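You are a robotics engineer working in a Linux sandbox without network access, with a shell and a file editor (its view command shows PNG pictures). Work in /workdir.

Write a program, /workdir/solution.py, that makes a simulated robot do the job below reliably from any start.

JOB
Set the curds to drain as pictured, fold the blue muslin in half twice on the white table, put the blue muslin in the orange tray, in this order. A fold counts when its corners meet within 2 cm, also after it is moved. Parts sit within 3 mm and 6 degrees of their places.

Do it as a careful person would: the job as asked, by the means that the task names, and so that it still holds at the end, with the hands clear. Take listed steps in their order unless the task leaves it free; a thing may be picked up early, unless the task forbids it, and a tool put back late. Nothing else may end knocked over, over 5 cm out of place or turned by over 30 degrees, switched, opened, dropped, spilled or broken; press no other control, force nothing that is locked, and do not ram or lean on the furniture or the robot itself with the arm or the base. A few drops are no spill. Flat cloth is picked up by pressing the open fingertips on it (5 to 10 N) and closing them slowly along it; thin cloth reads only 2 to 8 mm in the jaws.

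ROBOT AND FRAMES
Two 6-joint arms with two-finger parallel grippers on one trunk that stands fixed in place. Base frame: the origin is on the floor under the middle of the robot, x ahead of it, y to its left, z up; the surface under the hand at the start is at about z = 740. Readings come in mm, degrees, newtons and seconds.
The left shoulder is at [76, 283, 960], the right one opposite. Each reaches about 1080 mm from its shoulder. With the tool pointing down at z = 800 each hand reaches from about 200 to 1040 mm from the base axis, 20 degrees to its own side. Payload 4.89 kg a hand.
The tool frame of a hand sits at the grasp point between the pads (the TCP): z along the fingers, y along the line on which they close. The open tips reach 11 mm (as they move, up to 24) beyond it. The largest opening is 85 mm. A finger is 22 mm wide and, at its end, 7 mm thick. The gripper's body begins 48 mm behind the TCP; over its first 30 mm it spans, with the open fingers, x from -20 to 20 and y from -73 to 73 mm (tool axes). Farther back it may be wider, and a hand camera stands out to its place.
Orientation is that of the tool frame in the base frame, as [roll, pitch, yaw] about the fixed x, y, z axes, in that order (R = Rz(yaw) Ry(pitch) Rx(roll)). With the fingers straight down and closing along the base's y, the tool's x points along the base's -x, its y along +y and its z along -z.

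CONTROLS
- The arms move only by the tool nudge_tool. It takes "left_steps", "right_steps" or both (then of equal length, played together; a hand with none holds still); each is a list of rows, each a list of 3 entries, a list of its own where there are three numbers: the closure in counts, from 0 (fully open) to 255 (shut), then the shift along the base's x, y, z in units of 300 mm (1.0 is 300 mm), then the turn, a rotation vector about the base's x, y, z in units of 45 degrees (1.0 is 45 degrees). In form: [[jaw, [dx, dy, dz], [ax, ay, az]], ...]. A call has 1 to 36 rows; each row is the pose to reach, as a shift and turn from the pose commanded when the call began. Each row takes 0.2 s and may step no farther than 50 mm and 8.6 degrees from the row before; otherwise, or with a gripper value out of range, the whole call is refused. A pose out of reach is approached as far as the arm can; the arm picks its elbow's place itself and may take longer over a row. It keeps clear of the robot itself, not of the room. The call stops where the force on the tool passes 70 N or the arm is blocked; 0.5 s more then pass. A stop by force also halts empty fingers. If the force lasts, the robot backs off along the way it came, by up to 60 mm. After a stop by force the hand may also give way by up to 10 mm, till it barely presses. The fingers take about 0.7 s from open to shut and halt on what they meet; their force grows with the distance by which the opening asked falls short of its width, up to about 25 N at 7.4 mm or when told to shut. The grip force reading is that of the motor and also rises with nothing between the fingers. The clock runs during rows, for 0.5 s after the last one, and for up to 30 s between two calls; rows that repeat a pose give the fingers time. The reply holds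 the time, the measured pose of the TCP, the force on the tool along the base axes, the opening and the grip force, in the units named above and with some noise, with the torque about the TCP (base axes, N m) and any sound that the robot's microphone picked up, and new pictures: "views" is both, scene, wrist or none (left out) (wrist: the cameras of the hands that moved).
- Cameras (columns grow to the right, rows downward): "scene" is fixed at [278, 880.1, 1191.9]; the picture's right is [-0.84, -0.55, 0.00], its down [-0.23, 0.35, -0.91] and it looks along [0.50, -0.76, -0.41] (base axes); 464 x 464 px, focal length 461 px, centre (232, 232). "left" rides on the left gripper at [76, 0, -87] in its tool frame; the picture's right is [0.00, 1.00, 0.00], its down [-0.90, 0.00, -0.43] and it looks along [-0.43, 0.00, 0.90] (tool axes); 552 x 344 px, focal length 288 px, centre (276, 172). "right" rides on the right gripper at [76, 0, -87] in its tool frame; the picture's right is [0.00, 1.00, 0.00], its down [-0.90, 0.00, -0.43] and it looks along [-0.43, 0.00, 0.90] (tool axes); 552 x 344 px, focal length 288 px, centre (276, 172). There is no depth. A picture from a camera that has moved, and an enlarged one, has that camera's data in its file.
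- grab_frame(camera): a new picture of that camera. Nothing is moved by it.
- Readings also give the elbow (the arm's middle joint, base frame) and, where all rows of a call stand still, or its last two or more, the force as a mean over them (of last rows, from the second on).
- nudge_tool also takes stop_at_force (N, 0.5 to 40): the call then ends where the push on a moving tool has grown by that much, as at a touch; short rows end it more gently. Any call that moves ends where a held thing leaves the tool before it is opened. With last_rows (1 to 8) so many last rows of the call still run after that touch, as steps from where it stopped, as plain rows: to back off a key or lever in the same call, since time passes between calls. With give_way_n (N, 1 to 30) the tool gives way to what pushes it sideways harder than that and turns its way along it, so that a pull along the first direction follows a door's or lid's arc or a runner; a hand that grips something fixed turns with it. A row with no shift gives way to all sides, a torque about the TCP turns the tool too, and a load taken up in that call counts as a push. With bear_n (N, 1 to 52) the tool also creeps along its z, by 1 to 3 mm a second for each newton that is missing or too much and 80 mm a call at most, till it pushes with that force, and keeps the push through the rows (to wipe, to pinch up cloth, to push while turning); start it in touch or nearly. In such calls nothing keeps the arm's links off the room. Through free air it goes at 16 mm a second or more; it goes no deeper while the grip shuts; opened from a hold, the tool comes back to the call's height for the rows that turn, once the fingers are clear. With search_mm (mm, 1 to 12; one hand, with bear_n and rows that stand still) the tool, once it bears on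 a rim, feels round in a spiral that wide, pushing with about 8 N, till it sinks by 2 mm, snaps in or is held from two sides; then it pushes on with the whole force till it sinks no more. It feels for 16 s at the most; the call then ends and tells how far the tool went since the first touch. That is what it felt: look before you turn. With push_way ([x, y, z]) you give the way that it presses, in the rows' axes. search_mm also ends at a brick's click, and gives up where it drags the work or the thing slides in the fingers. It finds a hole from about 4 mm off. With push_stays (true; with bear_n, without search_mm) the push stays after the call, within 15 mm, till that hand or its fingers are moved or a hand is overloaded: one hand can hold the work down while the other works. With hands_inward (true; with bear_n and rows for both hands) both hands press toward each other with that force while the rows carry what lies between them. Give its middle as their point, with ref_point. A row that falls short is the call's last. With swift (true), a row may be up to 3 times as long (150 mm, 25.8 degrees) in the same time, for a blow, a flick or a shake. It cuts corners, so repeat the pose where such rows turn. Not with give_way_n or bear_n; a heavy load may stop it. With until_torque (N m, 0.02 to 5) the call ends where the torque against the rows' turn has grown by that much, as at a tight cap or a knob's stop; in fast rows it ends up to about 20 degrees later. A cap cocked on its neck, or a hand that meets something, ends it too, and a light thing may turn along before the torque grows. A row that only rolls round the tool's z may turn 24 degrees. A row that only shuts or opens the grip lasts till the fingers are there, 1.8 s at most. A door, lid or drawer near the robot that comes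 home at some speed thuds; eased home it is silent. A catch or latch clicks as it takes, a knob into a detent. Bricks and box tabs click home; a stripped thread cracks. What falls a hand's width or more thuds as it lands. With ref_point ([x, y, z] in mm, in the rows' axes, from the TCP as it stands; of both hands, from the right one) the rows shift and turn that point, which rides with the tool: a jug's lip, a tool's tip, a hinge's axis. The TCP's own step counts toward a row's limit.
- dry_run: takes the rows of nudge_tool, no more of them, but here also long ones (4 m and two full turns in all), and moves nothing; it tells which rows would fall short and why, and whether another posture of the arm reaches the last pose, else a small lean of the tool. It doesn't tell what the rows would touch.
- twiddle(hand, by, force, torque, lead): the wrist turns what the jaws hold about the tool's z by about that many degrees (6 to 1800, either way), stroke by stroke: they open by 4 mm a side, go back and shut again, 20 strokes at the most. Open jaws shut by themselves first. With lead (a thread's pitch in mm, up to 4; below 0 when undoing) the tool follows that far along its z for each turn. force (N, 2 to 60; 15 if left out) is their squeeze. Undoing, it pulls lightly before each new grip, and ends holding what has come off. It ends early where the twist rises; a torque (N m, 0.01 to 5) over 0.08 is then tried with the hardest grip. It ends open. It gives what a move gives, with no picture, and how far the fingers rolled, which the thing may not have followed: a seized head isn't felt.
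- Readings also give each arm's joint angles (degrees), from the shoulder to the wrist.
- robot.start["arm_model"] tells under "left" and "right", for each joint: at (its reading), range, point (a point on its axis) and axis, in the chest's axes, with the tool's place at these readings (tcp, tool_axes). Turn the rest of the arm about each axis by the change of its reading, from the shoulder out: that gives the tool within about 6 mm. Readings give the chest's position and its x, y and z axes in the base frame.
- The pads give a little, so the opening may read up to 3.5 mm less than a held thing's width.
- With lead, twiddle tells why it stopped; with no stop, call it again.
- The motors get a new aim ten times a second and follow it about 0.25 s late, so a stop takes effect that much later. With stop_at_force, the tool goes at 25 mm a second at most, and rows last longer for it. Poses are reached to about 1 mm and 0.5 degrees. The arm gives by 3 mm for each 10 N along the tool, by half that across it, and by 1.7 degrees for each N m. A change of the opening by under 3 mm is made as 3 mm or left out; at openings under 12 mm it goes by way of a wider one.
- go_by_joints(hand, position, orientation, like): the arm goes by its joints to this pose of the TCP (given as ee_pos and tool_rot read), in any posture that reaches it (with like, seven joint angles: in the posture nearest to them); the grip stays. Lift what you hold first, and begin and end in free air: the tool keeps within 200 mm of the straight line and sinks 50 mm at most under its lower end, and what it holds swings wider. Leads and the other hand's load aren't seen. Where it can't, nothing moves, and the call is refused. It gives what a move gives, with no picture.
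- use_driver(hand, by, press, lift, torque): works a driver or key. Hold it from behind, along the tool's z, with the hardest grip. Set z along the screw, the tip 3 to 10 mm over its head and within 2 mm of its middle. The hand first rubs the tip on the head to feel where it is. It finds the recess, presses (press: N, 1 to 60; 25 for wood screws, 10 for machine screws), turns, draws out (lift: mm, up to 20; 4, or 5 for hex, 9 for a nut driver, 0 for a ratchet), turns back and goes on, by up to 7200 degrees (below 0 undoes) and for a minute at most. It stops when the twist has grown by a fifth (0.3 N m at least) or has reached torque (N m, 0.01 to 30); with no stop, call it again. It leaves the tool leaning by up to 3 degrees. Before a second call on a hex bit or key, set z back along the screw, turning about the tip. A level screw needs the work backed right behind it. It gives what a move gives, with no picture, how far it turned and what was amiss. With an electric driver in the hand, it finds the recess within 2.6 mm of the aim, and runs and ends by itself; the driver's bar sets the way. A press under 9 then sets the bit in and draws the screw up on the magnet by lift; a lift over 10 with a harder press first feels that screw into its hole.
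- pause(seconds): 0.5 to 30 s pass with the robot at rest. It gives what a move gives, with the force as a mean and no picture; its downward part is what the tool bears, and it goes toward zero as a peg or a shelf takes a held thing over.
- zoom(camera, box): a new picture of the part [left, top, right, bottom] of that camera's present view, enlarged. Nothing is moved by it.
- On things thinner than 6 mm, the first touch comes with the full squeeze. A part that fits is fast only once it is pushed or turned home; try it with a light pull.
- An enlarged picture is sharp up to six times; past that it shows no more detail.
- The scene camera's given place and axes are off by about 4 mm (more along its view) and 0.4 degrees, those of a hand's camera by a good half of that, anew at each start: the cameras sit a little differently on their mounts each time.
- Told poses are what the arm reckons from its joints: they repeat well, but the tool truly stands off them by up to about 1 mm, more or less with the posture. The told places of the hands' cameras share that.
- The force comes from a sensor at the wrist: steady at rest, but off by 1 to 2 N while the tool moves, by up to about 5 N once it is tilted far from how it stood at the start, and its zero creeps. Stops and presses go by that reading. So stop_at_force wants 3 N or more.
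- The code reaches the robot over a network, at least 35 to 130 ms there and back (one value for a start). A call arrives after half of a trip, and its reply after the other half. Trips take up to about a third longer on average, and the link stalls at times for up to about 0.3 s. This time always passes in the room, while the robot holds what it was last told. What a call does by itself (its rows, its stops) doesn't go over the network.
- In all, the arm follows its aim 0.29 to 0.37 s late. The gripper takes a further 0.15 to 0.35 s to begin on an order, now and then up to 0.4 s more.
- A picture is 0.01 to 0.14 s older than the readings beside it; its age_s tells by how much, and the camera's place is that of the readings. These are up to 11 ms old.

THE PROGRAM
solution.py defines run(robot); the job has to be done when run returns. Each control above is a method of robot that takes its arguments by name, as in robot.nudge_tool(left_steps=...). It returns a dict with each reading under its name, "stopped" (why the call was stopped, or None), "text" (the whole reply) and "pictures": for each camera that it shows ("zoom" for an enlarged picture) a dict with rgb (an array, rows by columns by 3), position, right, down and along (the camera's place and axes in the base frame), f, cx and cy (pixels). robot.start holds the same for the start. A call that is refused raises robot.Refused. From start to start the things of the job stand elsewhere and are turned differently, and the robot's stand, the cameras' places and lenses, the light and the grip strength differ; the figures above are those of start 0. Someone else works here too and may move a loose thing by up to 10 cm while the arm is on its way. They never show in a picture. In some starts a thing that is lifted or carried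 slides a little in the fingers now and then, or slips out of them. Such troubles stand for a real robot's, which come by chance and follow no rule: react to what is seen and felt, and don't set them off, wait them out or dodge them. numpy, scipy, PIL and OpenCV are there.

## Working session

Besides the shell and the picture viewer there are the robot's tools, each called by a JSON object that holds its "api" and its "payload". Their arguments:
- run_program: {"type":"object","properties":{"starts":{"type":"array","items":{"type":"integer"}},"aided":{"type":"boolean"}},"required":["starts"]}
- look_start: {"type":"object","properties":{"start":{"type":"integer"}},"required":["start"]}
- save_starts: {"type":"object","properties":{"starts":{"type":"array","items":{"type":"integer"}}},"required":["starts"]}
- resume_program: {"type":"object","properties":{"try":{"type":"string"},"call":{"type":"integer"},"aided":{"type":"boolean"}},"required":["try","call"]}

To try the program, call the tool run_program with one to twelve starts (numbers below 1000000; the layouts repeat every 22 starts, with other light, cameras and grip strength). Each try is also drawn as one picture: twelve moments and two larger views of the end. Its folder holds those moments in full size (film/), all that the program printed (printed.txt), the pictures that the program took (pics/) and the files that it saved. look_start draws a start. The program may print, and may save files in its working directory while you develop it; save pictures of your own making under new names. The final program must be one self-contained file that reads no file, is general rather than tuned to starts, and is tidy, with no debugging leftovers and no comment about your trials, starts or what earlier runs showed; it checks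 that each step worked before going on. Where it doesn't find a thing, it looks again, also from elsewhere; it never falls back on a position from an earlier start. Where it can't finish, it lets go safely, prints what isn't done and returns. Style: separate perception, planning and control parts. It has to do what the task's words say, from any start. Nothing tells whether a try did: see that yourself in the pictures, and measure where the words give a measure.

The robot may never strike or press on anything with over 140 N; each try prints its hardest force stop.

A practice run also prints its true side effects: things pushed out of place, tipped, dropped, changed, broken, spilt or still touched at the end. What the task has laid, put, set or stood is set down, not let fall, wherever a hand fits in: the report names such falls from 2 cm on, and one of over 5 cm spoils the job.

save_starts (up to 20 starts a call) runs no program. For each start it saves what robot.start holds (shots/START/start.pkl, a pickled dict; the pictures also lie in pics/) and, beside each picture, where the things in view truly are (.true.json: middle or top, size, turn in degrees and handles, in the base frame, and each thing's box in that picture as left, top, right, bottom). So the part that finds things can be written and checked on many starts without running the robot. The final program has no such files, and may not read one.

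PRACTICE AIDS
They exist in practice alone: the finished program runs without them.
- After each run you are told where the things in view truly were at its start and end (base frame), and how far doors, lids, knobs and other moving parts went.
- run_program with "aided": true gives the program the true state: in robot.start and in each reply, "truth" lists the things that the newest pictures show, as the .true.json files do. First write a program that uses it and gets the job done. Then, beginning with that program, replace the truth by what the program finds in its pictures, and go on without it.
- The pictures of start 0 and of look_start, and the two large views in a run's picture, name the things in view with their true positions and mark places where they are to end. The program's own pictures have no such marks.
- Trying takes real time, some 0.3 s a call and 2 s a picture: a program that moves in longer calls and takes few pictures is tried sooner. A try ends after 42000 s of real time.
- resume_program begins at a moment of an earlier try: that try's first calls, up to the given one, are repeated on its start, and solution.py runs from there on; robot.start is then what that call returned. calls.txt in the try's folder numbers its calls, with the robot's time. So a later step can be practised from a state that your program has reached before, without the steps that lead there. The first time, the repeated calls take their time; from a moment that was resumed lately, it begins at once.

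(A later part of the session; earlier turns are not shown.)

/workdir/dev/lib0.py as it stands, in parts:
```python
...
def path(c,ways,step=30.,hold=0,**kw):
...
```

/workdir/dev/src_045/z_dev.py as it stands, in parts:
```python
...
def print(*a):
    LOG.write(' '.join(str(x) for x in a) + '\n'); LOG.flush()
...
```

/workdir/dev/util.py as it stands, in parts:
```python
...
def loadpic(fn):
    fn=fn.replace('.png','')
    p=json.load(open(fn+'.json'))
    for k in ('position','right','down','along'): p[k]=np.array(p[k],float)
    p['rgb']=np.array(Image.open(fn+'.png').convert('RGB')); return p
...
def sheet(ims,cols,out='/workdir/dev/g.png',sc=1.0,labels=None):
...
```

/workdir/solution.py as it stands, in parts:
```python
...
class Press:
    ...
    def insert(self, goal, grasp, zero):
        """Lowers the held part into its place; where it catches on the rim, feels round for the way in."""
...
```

{"api": "run_program", "payload": {"starts": [44,45,46,48,49,50,51,53,60,62,63,65], "aided": false}}

```text
start 44: the program ran to its end; ended at 406 s after 233 calls; force stops 0; side effects: none; picture: runs/045_start44/film.png
truly, at the start (base frame, mm): green curd mould middle [851.0, 190.0, 770.0], turned -96.0 degrees; stemmed follower middle [787.0, 323.0, 770.0], turned -85.0 degrees; ring weight middle [772.0, 421.0, 750.0], turned -90.0 degrees; yellow curd mould middle [937.0, 199.0, 770.0], turned -91.0 degrees; stemmed follower middle [772.0, 215.0, 770.0], turned -78.0 degrees; ring weight middle [865.0, 404.0, 750.0], turned -60.0 degrees; red curd mould middle [652.0, 107.0, 770.0], turned -90.0 degrees; stemmed follower middle [888.0, 331.0, 770.0], turned -89.0 degrees; ring weight middle [954.0, 401.0, 750.0], turned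 -82.0 degrees; pressing bar middle [679.0, 297.0, 746.0], turned -73.0 degrees; blue muslin middle [836.0, -121.0, 740.0], its own corners [[681.0, 38.0, 741.0], [678.0, -265.0, 741.0], [982.0, -273.0, 741.0], [984.0, 29.0, 742.0]], 100% lying open; white table top [950.0, -70.0, 740.0], turned -90.0 degrees; cloth tray top [800.0, -436.0, 744.0], turned -72.0 degrees
truly, at the end (base frame, mm): green curd mould middle [759.0, 105.0, 778.0], turned -96.0 degrees; stemmed follower middle [845.0, 105.0, 822.0], turned -84.0 degrees; ring weight middle [758.0, 105.0, 833.0], turned -90.0 degrees; yellow curd mould middle [845.0, 105.0, 778.0], turned -92.0 degrees; stemmed follower middle [931.0, 105.0, 822.0], turned -78.0 degrees; ring weight middle [845.0, 105.0, 833.0], turned -61.0 degrees; red curd mould middle [931.0, 105.0, 778.0], turned -91.0 degrees; stemmed follower middle [758.0, 105.0, 822.0], turned -89.0 degrees; ring weight middle [932.0, 105.0, 833.0], turned -82.0 degrees; pressing bar middle [845.0, 104.0, 817.0], turned 0.0 degrees; blue muslin middle [794.0, -434.0, 748.0], its own corners [[757.0, -529.0, 747.0], [757.0, -523.0, 746.0], [757.0, -527.0, 745.0], [762.0, -522.0, 749.0]], 27% lying open; white table top [950.0, -70.0, 740.0], turned -90.0 degrees; cloth tray top [800.0, -436.0, 744.0], turned -72.0 degrees; orange tray middle [800.0, -436.0, 755.0], turned -72.0 degrees
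The job is done.

start 45: the program ran to its end; ended at 387 s after 233 calls; force stops 0; side effects: none; picture: runs/045_start45/film.png
truly, at the start (base frame, mm): green curd mould middle [849.0, 198.0, 770.0], turned -85.0 degrees; stemmed follower middle [720.0, 286.0, 770.0], turned -89.0 degrees; ring weight middle [759.0, 383.0, 750.0], turned -80.0 degrees; yellow curd mould middle [942.0, 202.0, 770.0], turned -111.0 degrees; stemmed follower middle [790.0, 273.0, 770.0], turned -89.0 degrees; ring weight middle [845.0, 362.0, 750.0], turned -90.0 degrees; red curd mould middle [758.0, 185.0, 770.0], turned -64.0 degrees; stemmed follower middle [916.0, 291.0, 770.0], turned -80.0 degrees; ring weight middle [954.0, 367.0, 750.0], turned -109.0 degrees; pressing bar middle [657.0, 266.0, 746.0], turned -92.0 degrees; blue muslin middle [836.0, -121.0, 740.0], its own corners [[681.0, 38.0, 741.0], [678.0, -265.0, 741.0], [982.0, -273.0, 741.0], [984.0, 29.0, 742.0]], 100% lying open; white table top [950.0, -70.0, 740.0], turned -90.0 degrees; cloth tray top [919.0, -432.0, 744.0], turned -94.0 degrees
truly, at the end (base frame, mm): green curd mould middle [759.0, 105.0, 778.0], turned -85.0 degrees; stemmed follower middle [760.0, 105.0, 822.0], turned -89.0 degrees; ring weight middle [760.0, 105.0, 833.0], turned -80.0 degrees; yellow curd mould middle [845.0, 105.0, 778.0], turned -111.0 degrees; stemmed follower middle [845.0, 105.0, 822.0], turned -88.0 degrees; ring weight middle [846.0, 105.0, 833.0], turned -90.0 degrees; red curd mould middle [931.0, 105.0, 778.0], turned -24.0 degrees; stemmed follower middle [932.0, 105.0, 822.0], turned -80.0 degrees; ring weight middle [932.0, 105.0, 833.0], turned -109.0 degrees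; pressing bar middle [846.0, 105.0, 817.0], turned 180.0 degrees; blue muslin middle [909.0, -431.0, 748.0], its own corners [[838.0, -498.0, 747.0], [840.0, -495.0, 746.0], [837.0, -499.0, 745.0], [845.0, -493.0, 749.0]], 27% lying open; white table top [950.0, -70.0, 740.0], turned -90.0 degrees; cloth tray top [919.0, -432.0, 744.0], turned -94.0 degrees; orange tray middle [919.0, -432.0, 755.0], turned -94.0 degrees
The job is done.

start 46: the program ran to its end; ended at 417 s after 252 calls; force stops 0; side effects: none; picture: runs/045_start46/film.png
truly, at the start (base frame, mm): green curd mould middle [851.0, 185.0, 770.0], turned -101.0 degrees; stemmed follower middle [767.0, 240.0, 770.0], turned -111.0 degrees; ring weight middle [766.0, 361.0, 750.0], turned -80.0 degrees; yellow curd mould middle [939.0, 213.0, 770.0], turned -82.0 degrees; stemmed follower middle [842.0, 299.0, 770.0], turned -86.0 degrees; ring weight middle [844.0, 393.0, 750.0], turned -66.0 degrees; red curd mould middle [676.0, 99.0, 770.0], turned -75.0 degrees; stemmed follower middle [952.0, 295.0, 770.0], turned -97.0 degrees; ring weight middle [936.0, 370.0, 750.0], turned -78.0 degrees; pressing bar middle [689.0, 309.0, 746.0], turned -84.0 degrees; blue muslin middle [836.0, -121.0, 740.0], its own corners [[681.0, 38.0, 741.0], [678.0, -265.0, 741.0], [982.0, -273.0, 741.0], [984.0, 29.0, 742.0]], 100% lying open; white table top [950.0, -70.0, 740.0], turned -90.0 degrees; cloth tray top [947.0, -468.0, 744.0], turned -124.0 degrees
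truly, at the end (base frame, mm): green curd mould middle [760.0, 105.0, 778.0], turned -97.0 degrees; stemmed follower middle [845.0, 105.0, 822.0], turned -111.0 degrees; ring weight middle [845.0, 105.0, 833.0], turned -79.0 degrees; yellow curd mould middle [845.0, 105.0, 778.0], turned -81.0 degrees; stemmed follower middle [759.0, 105.0, 822.0], turned -86.0 degrees; ring weight middle [759.0, 105.0, 833.0], turned -67.0 degrees; red curd mould middle [931.0, 105.0, 778.0], turned -75.0 degrees; ring weight middle [931.0, 105.0, 833.0], turned -79.0 degrees; pressing bar middle [846.0, 105.0, 817.0], turned 1.0 degrees; blue muslin middle [941.0, -473.0, 748.0], its own corners [[958.0, -574.0, 747.0], [959.0, -566.0, 746.0], [961.0, -571.0, 745.0], [958.0, -564.0, 749.0]], 27% lying open; white table top [950.0, -70.0, 740.0], turned -90.0 degrees; cloth tray top [947.0, -468.0, 744.0], turned -124.0 degrees; orange tray middle [947.0, -468.0, 755.0], turned -124.0 degrees
Trying again: stopped in row 21 (left hand): the held thing left the tool; the commanded pose is now the measured one
The job is done.

start 48: the program ran to its end; ended at 370 s after 231 calls; force stops 0; side effects: none; picture: runs/045_start48/film.png
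truly, at the start (base frame, mm): green curd mould middle [850.0, 181.0, 770.0], turned -93.0 degrees; stemmed follower middle [752.0, 331.0, 770.0], turned -62.0 degrees; ring weight middle [841.0, 433.0, 750.0], turned -109.0 degrees; yellow curd mould middle [941.0, 187.0, 770.0], turned -105.0 degrees; stemmed follower middle [855.0, 262.0, 770.0], turned -91.0 degrees; ring weight middle [864.0, 360.0, 750.0], turned -74.0 degrees; red curd mould middle [765.0, 194.0, 770.0], turned -88.0 degrees; stemmed follower middle [945.0, 280.0, 770.0], turned -70.0 degrees; ring weight middle [971.0, 400.0, 750.0], turned -108.0 degrees; pressing bar middle [661.0, 228.0, 746.0], turned -76.0 degrees; blue muslin middle [836.0, -121.0, 740.0], its own corners [[681.0, 38.0, 741.0], [678.0, -265.0, 741.0], [982.0, -273.0, 741.0], [984.0, 29.0, 742.0]], 100% lying open; white table top [950.0, -70.0, 740.0], turned -90.0 degrees; cloth tray top [871.0, -462.0, 744.0], turned -65.0 degrees; orange tray middle [871.0, -462.0, 755.0], turned -65.0 degrees
truly, at the end (base frame, mm): green curd mould middle [758.0, 105.0, 778.0], turned -93.0 degrees; stemmed follower middle [759.0, 104.0, 822.0], turned -62.0 degrees; ring weight middle [760.0, 105.0, 833.0], turned -109.0 degrees; yellow curd mould middle [845.0, 105.0, 778.0], turned -105.0 degrees; stemmed follower middle [931.0, 105.0, 822.0], turned -92.0 degrees; ring weight middle [931.0, 105.0, 833.0], turned -73.0 degrees; red curd mould middle [931.0, 105.0, 778.0], turned -58.0 degrees; stemmed follower middle [845.0, 105.0, 822.0], turned -70.0 degrees; ring weight middle [845.0, 105.0, 833.0], turned -107.0 degrees; pressing bar middle [846.0, 105.0, 817.0], turned 0.0 degrees; blue muslin middle [868.0,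 -464.0, 748.0], its own corners [[833.0, -555.0, 746.0], [833.0, -550.0, 746.0], [834.0, -554.0, 745.0], [840.0, -552.0, 749.0]], 27% lying open; white table top [950.0, -70.0, 740.0], turned -90.0 degrees; cloth tray top [871.0, -462.0, 744.0], turned -65.0 degrees; orange tray middle [871.0, -462.0, 755.0], turned -65.0 degrees
The job is done.

start 49: the program ran to its end; ended at 407 s after 247 calls; force stops 0; side effects: none; picture: runs/045_start49/film.png
truly, at the start (base frame, mm): green curd mould middle [851.0, 174.0, 770.0], turned -85.0 degrees; stemmed follower middle [766.0, 305.0, 770.0], turned -88.0 degrees; ring weight middle [817.0, 431.0, 750.0], turned -87.0 degrees; yellow curd mould middle [956.0, 181.0, 770.0], turned -68.0 degrees; stemmed follower middle [853.0, 277.0, 770.0], turned -88.0 degrees; ring weight middle [877.0, 357.0, 750.0], turned -95.0 degrees; red curd mould middle [756.0, 189.0, 770.0], turned -116.0 degrees; stemmed follower middle [937.0, 280.0, 770.0], turned -80.0 degrees; ring weight middle [957.0, 356.0, 750.0], turned -86.0 degrees; pressing bar middle [651.0, 303.0, 746.0], turned -95.0 degrees; blue muslin middle [836.0, -121.0, 740.0], its own corners [[681.0, 38.0, 741.0], [678.0, -265.0, 741.0], [982.0, -273.0, 741.0], [984.0, 29.0, 742.0]], 100% lying open; white table top [950.0, -70.0, 740.0], turned -90.0 degrees; cloth tray top [883.0, -441.0, 744.0], turned -122.0 degrees
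truly, at the end (base frame, mm): green curd mould middle [759.0, 105.0, 778.0], turned -85.0 degrees; stemmed follower middle [759.0, 105.0, 822.0], turned -88.0 degrees; ring weight middle [759.0, 105.0, 833.0], turned -88.0 degrees; yellow curd mould middle [845.0, 105.0, 778.0], turned -69.0 degrees; stemmed follower middle [845.0, 105.0, 822.0], turned -88.0 degrees; ring weight middle [845.0, 105.0, 833.0], turned -95.0 degrees; red curd mould middle [930.0, 105.0, 778.0], turned -86.0 degrees; stemmed follower middle [931.0, 105.0, 822.0], turned -80.0 degrees; ring weight middle [931.0, 105.0, 833.0], turned -86.0 degrees; pressing bar middle [845.0, 105.0, 817.0], turned -180.0 degrees; blue muslin middle [875.0, -433.0, 748.0], its own corners [[899.0, -527.0, 747.0], [898.0, -525.0, 746.0], [899.0, -530.0, 745.0], [901.0, -520.0, 749.0]], 27% lying open; white table top [950.0, -70.0, 740.0], turned -90.0 degrees; cloth tray top [883.0, -441.0, 744.0], turned -122.0 degrees; orange tray middle [883.0, -441.0, 755.0], turned -122.0 degrees
Trying again: the yellow mould is not in the fingers
The job is done.

start 50: the program ran to its end; ended at 463 s after 284 calls; force stops 0; side effects: none; picture: runs/045_start50/film.png
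truly, at the start (base frame, mm): green curd mould middle [840.0, 195.0, 770.0], turned -87.0 degrees; stemmed follower middle [778.0, 302.0, 770.0], turned -105.0 degrees; ring weight middle [783.0, 403.0, 750.0], turned -92.0 degrees; yellow curd mould middle [949.0, 185.0, 770.0], turned -100.0 degrees; stemmed follower middle [878.0, 339.0, 770.0], turned -91.0 degrees; ring weight middle [867.0, 416.0, 750.0], turned -71.0 degrees; red curd mould middle [761.0, 196.0, 770.0], turned -80.0 degrees; stemmed follower middle [938.0, 259.0, 770.0], turned -90.0 degrees; ring weight middle [962.0, 378.0, 750.0], turned -114.0 degrees; pressing bar middle [661.0, 225.0, 746.0], turned -87.0 degrees; blue muslin middle [836.0, -121.0, 740.0], its own corners [[681.0, 38.0, 741.0], [678.0, -265.0, 741.0], [982.0, -273.0, 741.0], [984.0, 30.0, 742.0]], 100% lying open; white table top [950.0, -70.0, 740.0], turned -90.0 degrees; cloth tray top [821.0, -440.0, 744.0], turned -105.0 degrees; orange tray middle [821.0, -440.0, 755.0], turned -105.0 degrees
truly, at the end (base frame, mm): green curd mould middle [759.0, 105.0, 778.0], turned -76.0 degrees; stemmed follower middle [844.0, 105.0, 822.0], turned -105.0 degrees; ring weight middle [844.0, 105.0, 833.0], turned -92.0 degrees; yellow curd mould middle [845.0, 105.0, 778.0], turned -101.0 degrees; stemmed follower middle [759.0, 105.0, 822.0], turned -92.0 degrees; ring weight middle [760.0, 105.0, 833.0], turned -79.0 degrees; red curd mould middle [930.0, 105.0, 778.0], turned -75.0 degrees; stemmed follower middle [930.0, 104.0, 822.0], turned -90.0 degrees; ring weight middle [930.0, 104.0, 833.0], turned -115.0 degrees; pressing bar middle [844.0, 104.0, 817.0], turned 0.0 degrees; blue muslin middle [813.0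, -448.0, 749.0], its own corners [[725.0, -490.0, 749.0], [730.0, -487.0, 747.0], [723.0, -488.0, 746.0], [732.0, -489.0, 751.0]], 26% lying open; white table top [950.0, -70.0, 740.0], turned -90.0 degrees; cloth tray top [821.0, -440.0, 744.0], turned -105.0 degrees; orange tray middle [821.0, -440.0, 755.0], turned -105.0 degrees
Trying again: stopped in row 5 (left hand): the held thing left the tool; the commanded pose is now the measured one
Trying again: stopped in row 5 (left hand): the held thing left the tool; the commanded pose is now the measured one
The job is done.

start 51: the program ran to its end; ended at 388 s after 237 calls; force stops 0; side effects: none; picture: runs/045_start51/film.png
truly, at the start (base frame, mm): green curd mould middle [847.0, 216.0, 770.0], turned -88.0 degrees; stemmed follower middle [755.0, 280.0, 770.0], turned -100.0 degrees; ring weight middle [864.0, 441.0, 750.0], turned -77.0 degrees; yellow curd mould middle [936.0, 212.0, 770.0], turned -105.0 degrees; stemmed follower middle [857.0, 341.0, 770.0], turned -81.0 degrees; ring weight middle [756.0, 361.0, 750.0], turned -81.0 degrees; red curd mould middle [660.0, 95.0, 770.0], turned -75.0 degrees; stemmed follower middle [1011.0, 325.0, 770.0], turned -99.0 degrees; ring weight middle [921.0, 378.0, 750.0], turned -90.0 degrees; pressing bar middle [686.0, 258.0, 746.0], turned -93.0 degrees; blue muslin middle [836.0, -121.0, 740.0], its own corners [[681.0, 38.0, 741.0], [678.0, -265.0, 741.0], [982.0, -273.0, 741.0], [984.0, 29.0, 742.0]], 100% lying open; white table top [950.0, -70.0, 740.0], turned -90.0 degrees; cloth tray top [937.0, -432.0, 744.0], turned -76.0 degrees
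truly, at the end (base frame, mm): green curd mould middle [759.0, 104.0, 778.0], turned -88.0 degrees; stemmed follower middle [845.0, 104.0, 822.0], turned -100.0 degrees; ring weight middle [759.0, 104.0, 833.0], turned -78.0 degrees; yellow curd mould middle [845.0, 104.0, 778.0], turned -105.0 degrees; stemmed follower middle [759.0, 104.0, 822.0], turned -81.0 degrees; ring weight middle [845.0, 104.0, 833.0], turned -81.0 degrees; red curd mould middle [930.0, 104.0, 778.0], turned -75.0 degrees; stemmed follower middle [930.0, 104.0, 822.0], turned -100.0 degrees; ring weight middle [931.0, 104.0, 833.0], turned -90.0 degrees; pressing bar middle [846.0, 104.0, 817.0], turned -180.0 degrees; blue muslin middle [936.0, -430.0, 748.0], its own corners [[884.0, -517.0, 747.0], [886.0, -508.0, 746.0], [884.0, -512.0, 745.0], [891.0, -513.0, 749.0]], 26% lying open; white table top [950.0, -70.0, 740.0], turned -90.0 degrees; cloth tray top [937.0, -432.0, 744.0], turned -76.0 degrees; orange tray middle [937.0, -432.0, 755.0], turned -76.0 degrees
The job is done.

start 53: the program ran to its end; ended at 382 s after 231 calls; force stops 0; side effects: none; picture: runs/045_start53/film.png
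truly, at the start (base frame, mm): green curd mould middle [847.0, 211.0, 770.0], turned -101.0 degrees; stemmed follower middle [758.0, 229.0, 770.0], turned -94.0 degrees; ring weight middle [883.0, 439.0, 750.0], turned -85.0 degrees; yellow curd mould middle [959.0, 184.0, 770.0], turned -78.0 degrees; stemmed follower middle [819.0, 326.0, 770.0], turned -100.0 degrees; ring weight middle [807.0, 405.0, 750.0], turned -82.0 degrees; red curd mould middle [663.0, 91.0, 770.0], turned -89.0 degrees; stemmed follower middle [960.0, 285.0, 770.0], turned -85.0 degrees; ring weight middle [920.0, 363.0, 750.0], turned -70.0 degrees; pressing bar middle [657.0, 274.0, 746.0], turned -100.0 degrees; blue muslin middle [836.0, -121.0, 740.0], its own corners [[681.0, 38.0, 741.0], [678.0, -265.0, 741.0], [982.0, -273.0, 741.0], [984.0, 29.0, 742.0]], 100% lying open; white table top [950.0, -70.0, 740.0], turned -90.0 degrees; cloth tray top [873.0, -448.0, 744.0], turned -76.0 degrees; mustard portion middle [600.0, 765.0, 752.0], turned -90.0 degrees; old wedge middle [717.0, 764.0, 752.0], turned 10.0 degrees; orange tray middle [873.0, -448.0, 755.0], turned -76.0 degrees
truly, at the end (base frame, mm): green curd mould middle [759.0, 105.0, 778.0], turned -101.0 degrees; stemmed follower middle [845.0, 105.0, 822.0], turned -94.0 degrees; ring weight middle [759.0, 105.0, 833.0], turned -85.0 degrees; yellow curd mould middle [845.0, 105.0, 778.0], turned -77.0 degrees; stemmed follower middle [759.0, 105.0, 822.0], turned -100.0 degrees; ring weight middle [844.0, 105.0, 833.0], turned -81.0 degrees; red curd mould middle [931.0, 106.0, 778.0], turned -89.0 degrees; stemmed follower middle [931.0, 106.0, 822.0], turned -85.0 degrees; ring weight middle [931.0,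 106.0, 833.0], turned -70.0 degrees; pressing bar middle [845.0, 106.0, 817.0], turned -180.0 degrees; blue muslin middle [868.0, -443.0, 748.0], its own corners [[819.0, -529.0, 747.0], [819.0, -528.0, 746.0], [819.0, -533.0, 745.0], [827.0, -523.0, 749.0]], 28% lying open; white table top [950.0, -70.0, 740.0], turned -90.0 degrees; cloth tray top [873.0, -448.0, 744.0], turned -76.0 degrees; orange tray middle [873.0, -448.0, 755.0], turned -76.0 degrees
The job is done.

start 60: the program ran to its end; ended at 381 s after 231 calls; force stops 0; side effects: none; picture: runs/045_start60/film.png
truly, at the start (base frame, mm): green curd mould middle [842.0, 177.0, 770.0], turned -86.0 degrees; stemmed follower middle [769.0, 289.0, 770.0], turned -94.0 degrees; ring weight middle [760.0, 397.0, 750.0], turned -111.0 degrees; yellow curd mould middle [970.0, 212.0, 770.0], turned -113.0 degrees; stemmed follower middle [876.0, 270.0, 770.0], turned -88.0 degrees; ring weight middle [823.0, 355.0, 750.0], turned -89.0 degrees; red curd mould middle [762.0, 210.0, 770.0], turned -81.0 degrees; stemmed follower middle [963.0, 306.0, 770.0], turned -84.0 degrees; ring weight middle [964.0, 416.0, 750.0], turned -129.0 degrees; pressing bar middle [645.0, 186.0, 746.0], turned -93.0 degrees; blue muslin middle [836.0, -121.0, 740.0], its own corners [[681.0, 38.0, 741.0], [678.0, -265.0, 741.0], [982.0, -273.0, 741.0], [984.0, 29.0, 742.0]], 100% lying open; white table top [950.0, -70.0, 740.0], turned -90.0 degrees; cloth tray top [887.0, -430.0, 744.0], turned -81.0 degrees
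truly, at the end (base frame, mm): green curd mould middle [759.0, 104.0, 778.0], turned -86.0 degrees; stemmed follower middle [845.0, 105.0, 822.0], turned -94.0 degrees; ring weight middle [846.0, 105.0, 833.0], turned -111.0 degrees; yellow curd mould middle [845.0, 105.0, 778.0], turned -112.0 degrees; stemmed follower middle [931.0, 105.0, 822.0], turned -87.0 degrees; ring weight middle [931.0, 105.0, 833.0], turned -89.0 degrees; red curd mould middle [931.0, 105.0, 778.0], turned -81.0 degrees; stemmed follower middle [759.0, 105.0, 822.0], turned -84.0 degrees; ring weight middle [760.0, 105.0, 833.0], turned -129.0 degrees; pressing bar middle [846.0, 105.0, 817.0], turned 180.0 degrees; blue muslin middle [885.0, -426.0, 748.0], its own corners [[830.0, -510.0, 747.0], [832.0, -503.0, 746.0], [831.0, -508.0, 745.0], [837.0, -506.0, 749.0]], 27% lying open; white table top [950.0, -70.0, 740.0], turned -90.0 degrees; cloth tray top [887.0, -430.0, 744.0], turned -81.0 degrees; orange tray middle [887.0, -430.0, 755.0], turned -81.0 degrees
The job is done.

start 62: the program ran to its end; ended at 415 s after 247 calls; force stops 0; side effects: none; picture: runs/045_start62/film.png
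truly, at the start (base frame, mm): green curd mould middle [852.0, 204.0, 770.0], turned -96.0 degrees; stemmed follower middle [708.0, 314.0, 770.0], turned -102.0 degrees; ring weight middle [785.0, 381.0, 750.0], turned -80.0 degrees; yellow curd mould middle [949.0, 210.0, 770.0], turned -88.0 degrees; stemmed follower middle [802.0, 293.0, 770.0], turned -92.0 degrees; ring weight middle [865.0, 413.0, 750.0], turned -119.0 degrees; red curd mould middle [762.0, 204.0, 770.0], turned -100.0 degrees; stemmed follower middle [883.0, 289.0, 770.0], turned -55.0 degrees; ring weight middle [961.0, 375.0, 750.0], turned -78.0 degrees; pressing bar middle [635.0, 262.0, 746.0], turned -91.0 degrees; blue muslin middle [836.0, -121.0, 740.0], its own corners [[681.0, 38.0, 741.0], [678.0, -265.0, 741.0], [982.0, -273.0, 741.0], [984.0, 29.0, 742.0]], 100% lying open; white table top [950.0, -70.0, 740.0], turned -90.0 degrees; cloth tray top [858.0, -447.0, 744.0], turned -121.0 degrees
truly, at the end (base frame, mm): green curd mould middle [760.0, 105.0, 778.0], turned -97.0 degrees; stemmed follower middle [760.0, 105.0, 822.0], turned -102.0 degrees; ring weight middle [846.0, 105.0, 833.0], turned -80.0 degrees; yellow curd mould middle [845.0, 106.0, 778.0], turned -89.0 degrees; stemmed follower middle [845.0, 105.0, 822.0], turned -94.0 degrees; ring weight middle [759.0, 105.0, 833.0], turned -120.0 degrees; red curd mould middle [931.0, 106.0, 778.0], turned -100.0 degrees; ring weight middle [931.0, 106.0, 833.0], turned -78.0 degrees; pressing bar middle [845.0, 105.0, 817.0], turned -180.0 degrees; blue muslin middle [857.0, -449.0, 749.0], its own corners [[882.0, -544.0, 747.0], [876.0, -537.0, 746.0], [879.0, -543.0, 745.0], [883.0, -535.0, 750.0]],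 27% lying open; white table top [950.0, -70.0, 740.0], turned -90.0 degrees; cloth tray top [858.0, -447.0, 744.0], turned -121.0 degrees; orange tray middle [858.0, -447.0, 755.0], turned -121.0 degrees
Trying again: the follower is not in the fingers
The job is done.

start 63: the program ran to its end; ended at 410 s after 249 calls; force stops 0; side effects: none; picture: runs/045_start63/film.png
truly, at the start (base frame, mm): green curd mould middle [842.0, 187.0, 770.0], turned -90.0 degrees; stemmed follower middle [767.0, 213.0, 770.0], turned -95.0 degrees; ring weight middle [838.0, 434.0, 750.0], turned -78.0 degrees; yellow curd mould middle [938.0, 184.0, 770.0], turned -117.0 degrees; stemmed follower middle [873.0, 329.0, 770.0], turned -93.0 degrees; ring weight middle [793.0, 367.0, 750.0], turned -107.0 degrees; red curd mould middle [666.0, 102.0, 770.0], turned -89.0 degrees; stemmed follower middle [965.0, 317.0, 770.0], turned -84.0 degrees; ring weight middle [969.0, 406.0, 750.0], turned -60.0 degrees; pressing bar middle [685.0, 270.0, 746.0], turned -86.0 degrees; blue muslin middle [836.0, -121.0, 740.0], its own corners [[681.0, 38.0, 741.0], [678.0, -265.0, 741.0], [982.0, -273.0, 741.0], [984.0, 29.0, 742.0]], 100% lying open; white table top [950.0, -70.0, 740.0], turned -90.0 degrees; cloth tray top [908.0, -441.0, 744.0], turned -88.0 degrees
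truly, at the end (base frame, mm): green curd mould middle [759.0, 104.0, 778.0], turned -90.0 degrees; stemmed follower middle [931.0, 104.0, 822.0], turned -95.0 degrees; ring weight middle [759.0, 105.0, 833.0], turned -78.0 degrees; yellow curd mould middle [845.0, 104.0, 778.0], turned -117.0 degrees; stemmed follower middle [845.0, 104.0, 822.0], turned -100.0 degrees; ring weight middle [932.0, 104.0, 833.0], turned -107.0 degrees; red curd mould middle [931.0, 104.0, 778.0], turned -89.0 degrees; stemmed follower middle [759.0, 104.0, 822.0], turned -83.0 degrees; ring weight middle [845.0, 105.0, 833.0], turned -60.0 degrees; pressing bar middle [845.0, 104.0, 817.0], turned 0.0 degrees; blue muslin middle [903.0, -448.0, 748.0], its own corners [[833.0, -518.0, 747.0], [837.0, -513.0, 746.0], [836.0, -516.0, 745.0], [839.0, -515.0, 749.0]], 26% lying open; white table top [950.0, -70.0, 740.0], turned -90.0 degrees; cloth tray top [908.0, -441.0, 744.0], turned -88.0 degrees; orange tray middle [908.0, -441.0, 755.0], turned -88.0 degrees
Trying again: the follower is not in the fingers
The job is done.

start 65: the program ran to its end; ended at 388 s after 231 calls; force stops 0; side effects: none; picture: runs/045_start65/film.png
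truly, at the start (base frame, mm): green curd mould middle [860.0, 221.0, 770.0], turned -88.0 degrees; stemmed follower middle [753.0, 294.0, 770.0], turned -96.0 degrees; ring weight middle [739.0, 369.0, 750.0], turned -84.0 degrees; yellow curd mould middle [941.0, 219.0, 770.0], turned -89.0 degrees; stemmed follower middle [842.0, 306.0, 770.0], turned -80.0 degrees; ring weight middle [824.0, 403.0, 750.0], turned -74.0 degrees; red curd mould middle [780.0, 212.0, 770.0], turned -85.0 degrees; stemmed follower middle [933.0, 338.0, 770.0], turned -109.0 degrees; ring weight middle [908.0, 417.0, 750.0], turned -93.0 degrees; pressing bar middle [663.0, 272.0, 746.0], turned -102.0 degrees; blue muslin middle [836.0, -121.0, 740.0], its own corners [[681.0, 38.0, 741.0], [678.0, -265.0, 741.0], [982.0, -273.0, 741.0], [984.0, 29.0, 742.0]], 100% lying open; white table top [950.0, -70.0, 740.0], turned -90.0 degrees; cloth tray top [850.0, -433.0, 744.0], turned -113.0 degrees
truly, at the end (base frame, mm): green curd mould middle [759.0, 106.0, 778.0], turned -87.0 degrees; stemmed follower middle [846.0, 105.0, 822.0], turned -96.0 degrees; ring weight middle [846.0, 105.0, 833.0], turned -84.0 degrees; yellow curd mould middle [845.0, 105.0, 778.0], turned -88.0 degrees; stemmed follower middle [931.0, 105.0, 822.0], turned -79.0 degrees; ring weight middle [759.0, 105.0, 833.0], turned -74.0 degrees; red curd mould middle [931.0, 105.0, 778.0], turned -85.0 degrees; stemmed follower middle [758.0, 106.0, 822.0], turned -109.0 degrees; ring weight middle [931.0, 105.0, 833.0], turned -94.0 degrees; pressing bar middle [845.0, 105.0, 817.0], turned -180.0 degrees; blue muslin middle [849.0, -427.0, 750.0], its own corners [[763.0, -462.0, 747.0], [761.0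, -467.0, 746.0], [758.0, -470.0, 745.0], [764.0, -460.0, 749.0]], 27% lying open; white table top [950.0, -70.0, 740.0], turned -90.0 degrees; cloth tray top [849.0, -433.0, 744.0], turned -113.0 degrees; orange tray middle [849.0, -433.0, 755.0], turned -113.0 degrees
The job is done.
```

```bash
cd /workdir; cmp solution.py dev/final_045.py && cmp solution.py runs/045_start44/solution.py && echo same; python3 - <<'E'
import numpy as np, itertools
D={44:([[757,-529,747],[757,-523,746],[757,-527,745],[762,-522,749]],(800,-436,-72)),
45:([[838,-498,747],[840,-495,746],[837,-499,745],[845,-493,749]],(919,-432,-94)),
46:([[958,-574,747],[959,-566,746],[961,-571,745],[958,-564,749]],(947,-468,-124)),
48:([[833,-555,746],[833,-550,746],[834,-554,745],[840,-552,749]],(871,-462,-65)),
49:([[899,-527,747],[898,-525,746],[899,-530,745],[901,-520,749]],(883,-441,-122)),
50:([[725,-490,749],[730,-487,747],[723,-488,746],[732,-489,751]],(821,-440,-105)),
51:([[884,-517,747],[886,-508,746],[884,-512,745],[891,-513,749]],(937,-432,-76)),
53:([[819,-529,747],[819,-528,746],[819,-533,745],[827,-523,749]],(873,-448,-76)),
60:([[830,-510,747],[832,-503,746],[831,-508,745],[837,-506,749]],(887,-430,-81)),
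62:([[882,-544,747],[876,-537,746],[879,-543,745],[883,-535,750]],(858,-447,-121)),
63:([[833,-518,747],[837,-513,746],[836,-516,745],[839,-515,749]],(908,-441,-88)),
65:([[763,-462,747],[761,-467,746],[758,-470,745],[764,-460,749]],(849,-433,-113))}
for s,(C,(x,y,a)) in D.items():
    C=np.array(C,float); t=np.radians(a); R=np.array([[np.cos(t),-np.sin(t)],[np.sin(t),np.cos(t)]])
    print(s,round(max(np.linalg.norm(p-q) for p,q in itertools.combinations(C,2)),1),round(np.abs((C[:,:2]-[x,y])@R).max()))
E
ls runs/045_start46/film; grep -n -i "open(\|pickle\|truth\|start [0-9]\|trial\|debug\|TODO" solution.py; grep -n "print(" solution.py | cut -c1-140
python3 - <<'E'
import sys; sys.path.insert(0,'/workdir/dev')
from util import *
ims=[]
for s in (46,62):
    im=np.array(Image.open('/workdir/runs/045_start%d/film.png'%s).convert('RGB')); print(im.shape)
E
```

```text
same
44 8.8 75
45 10.8 77
46 10.2 82
48 8.2 74
49 11.0 67
50 10.3 82
51 9.3 72
53 13.4 73
60 8.3 70
62 10.2 71
63 7.0 78
65 12.3 70
00_0s.png
01_20s.png
02_50s.png
03_72s.png
04_101s.png
05_125s.png
06_158s.png
07_193s.png
08_245s.png
09_288s.png
10_359s.png
11_417s.png
1311:                print(f"Trying again: {mishap}")
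1418:            print("Trying again: the muslin is not in both hands")
1457:            print("Trying again: the muslin's corners are not in the hand")
1473:            print("Trying again: the muslin's crease is not in the hand")
1559:        print("The job is done.")
1561:        print(f"Not done: {', '.join(name for name, _ in steps)}; {trouble}.")
(1000, 1280, 3)
(1000, 1280, 3)
```

View /workdir/runs/045_start46/film.png

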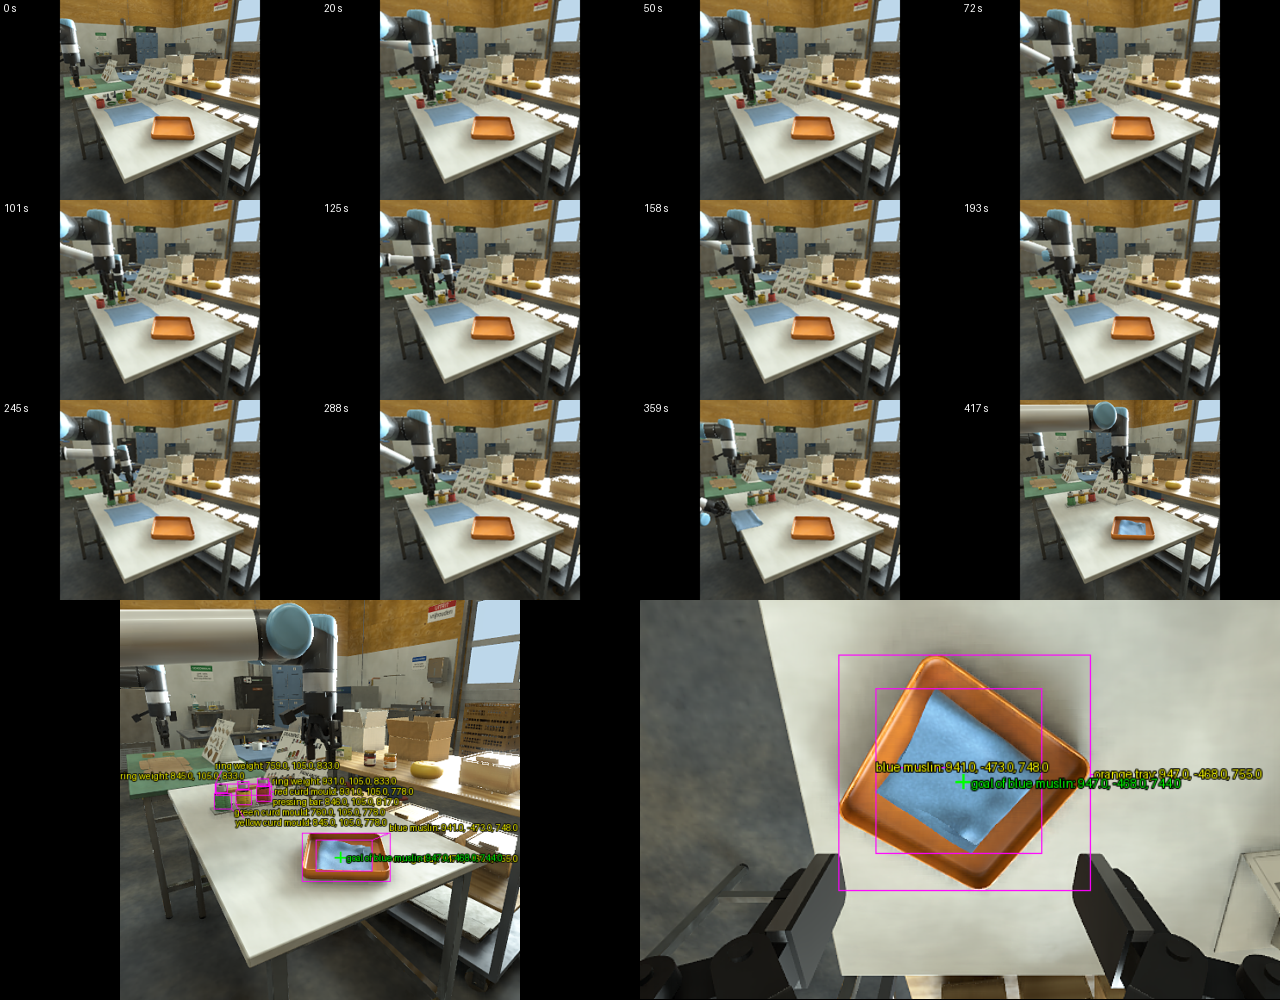

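```bash
cd /workdir; python3 - <<'E'
import sys; sys.path.insert(0,'/workdir/dev')
from util import *
ims=[];lab=[]
for s in (46,62):
    got=[]
    for f in sorted(glob.glob('/workdir/runs/045_start%d/pics/*_left.png'%s)):
        p=loadpic(f); o=p['position']
        if abs(o[1]-105)<25 and o[2]>1000 and o[0]>720 : got.append((f,p))
    for f,p in got[-1:]: ims.append(p['rgb']); lab.append(f[-25:])
    best=None
    for f in sorted(glob.glob('/workdir/runs/045_start%d/pics/*_left.png'%s)):
        p=loadpic(f); o=p['position']
        if o[1]<100 and o[2]>1050 and o[0]>600 and abs(p['right'][1])<0.5 and int(f[-12:-9])>180: best=(f,p); break
    if best: ims.append(best[1]['rgb']); lab.append(best[0][-25:])
sheet(ims,2,labels=lab)
E
```

```text
(no output)
```

View /workdir/dev/g.png

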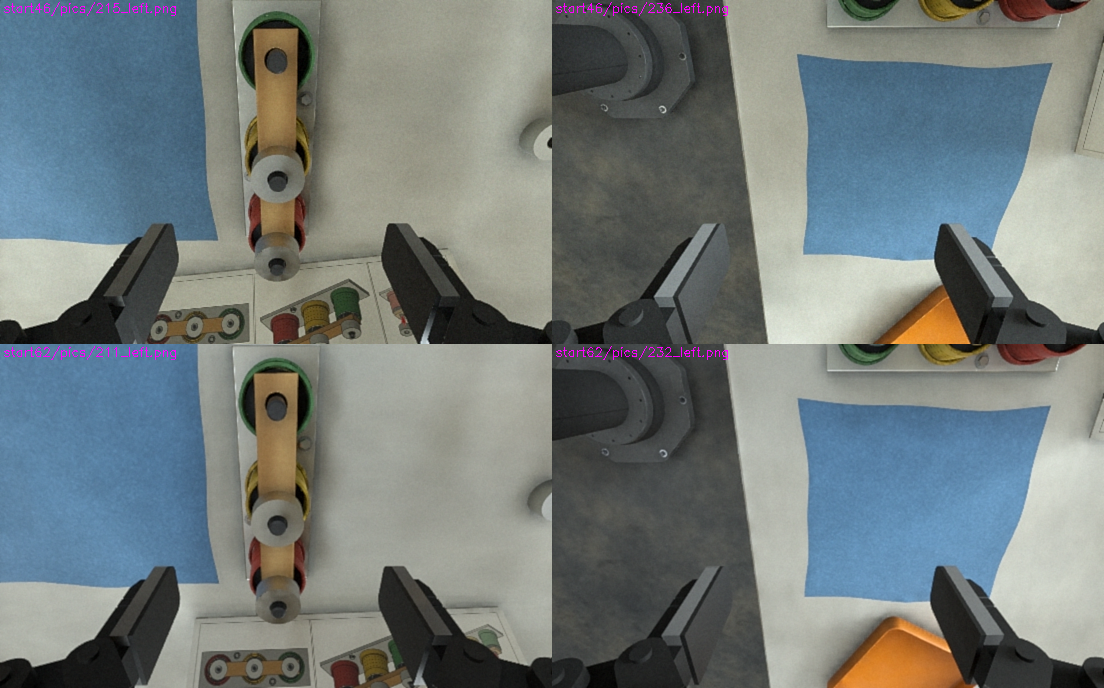

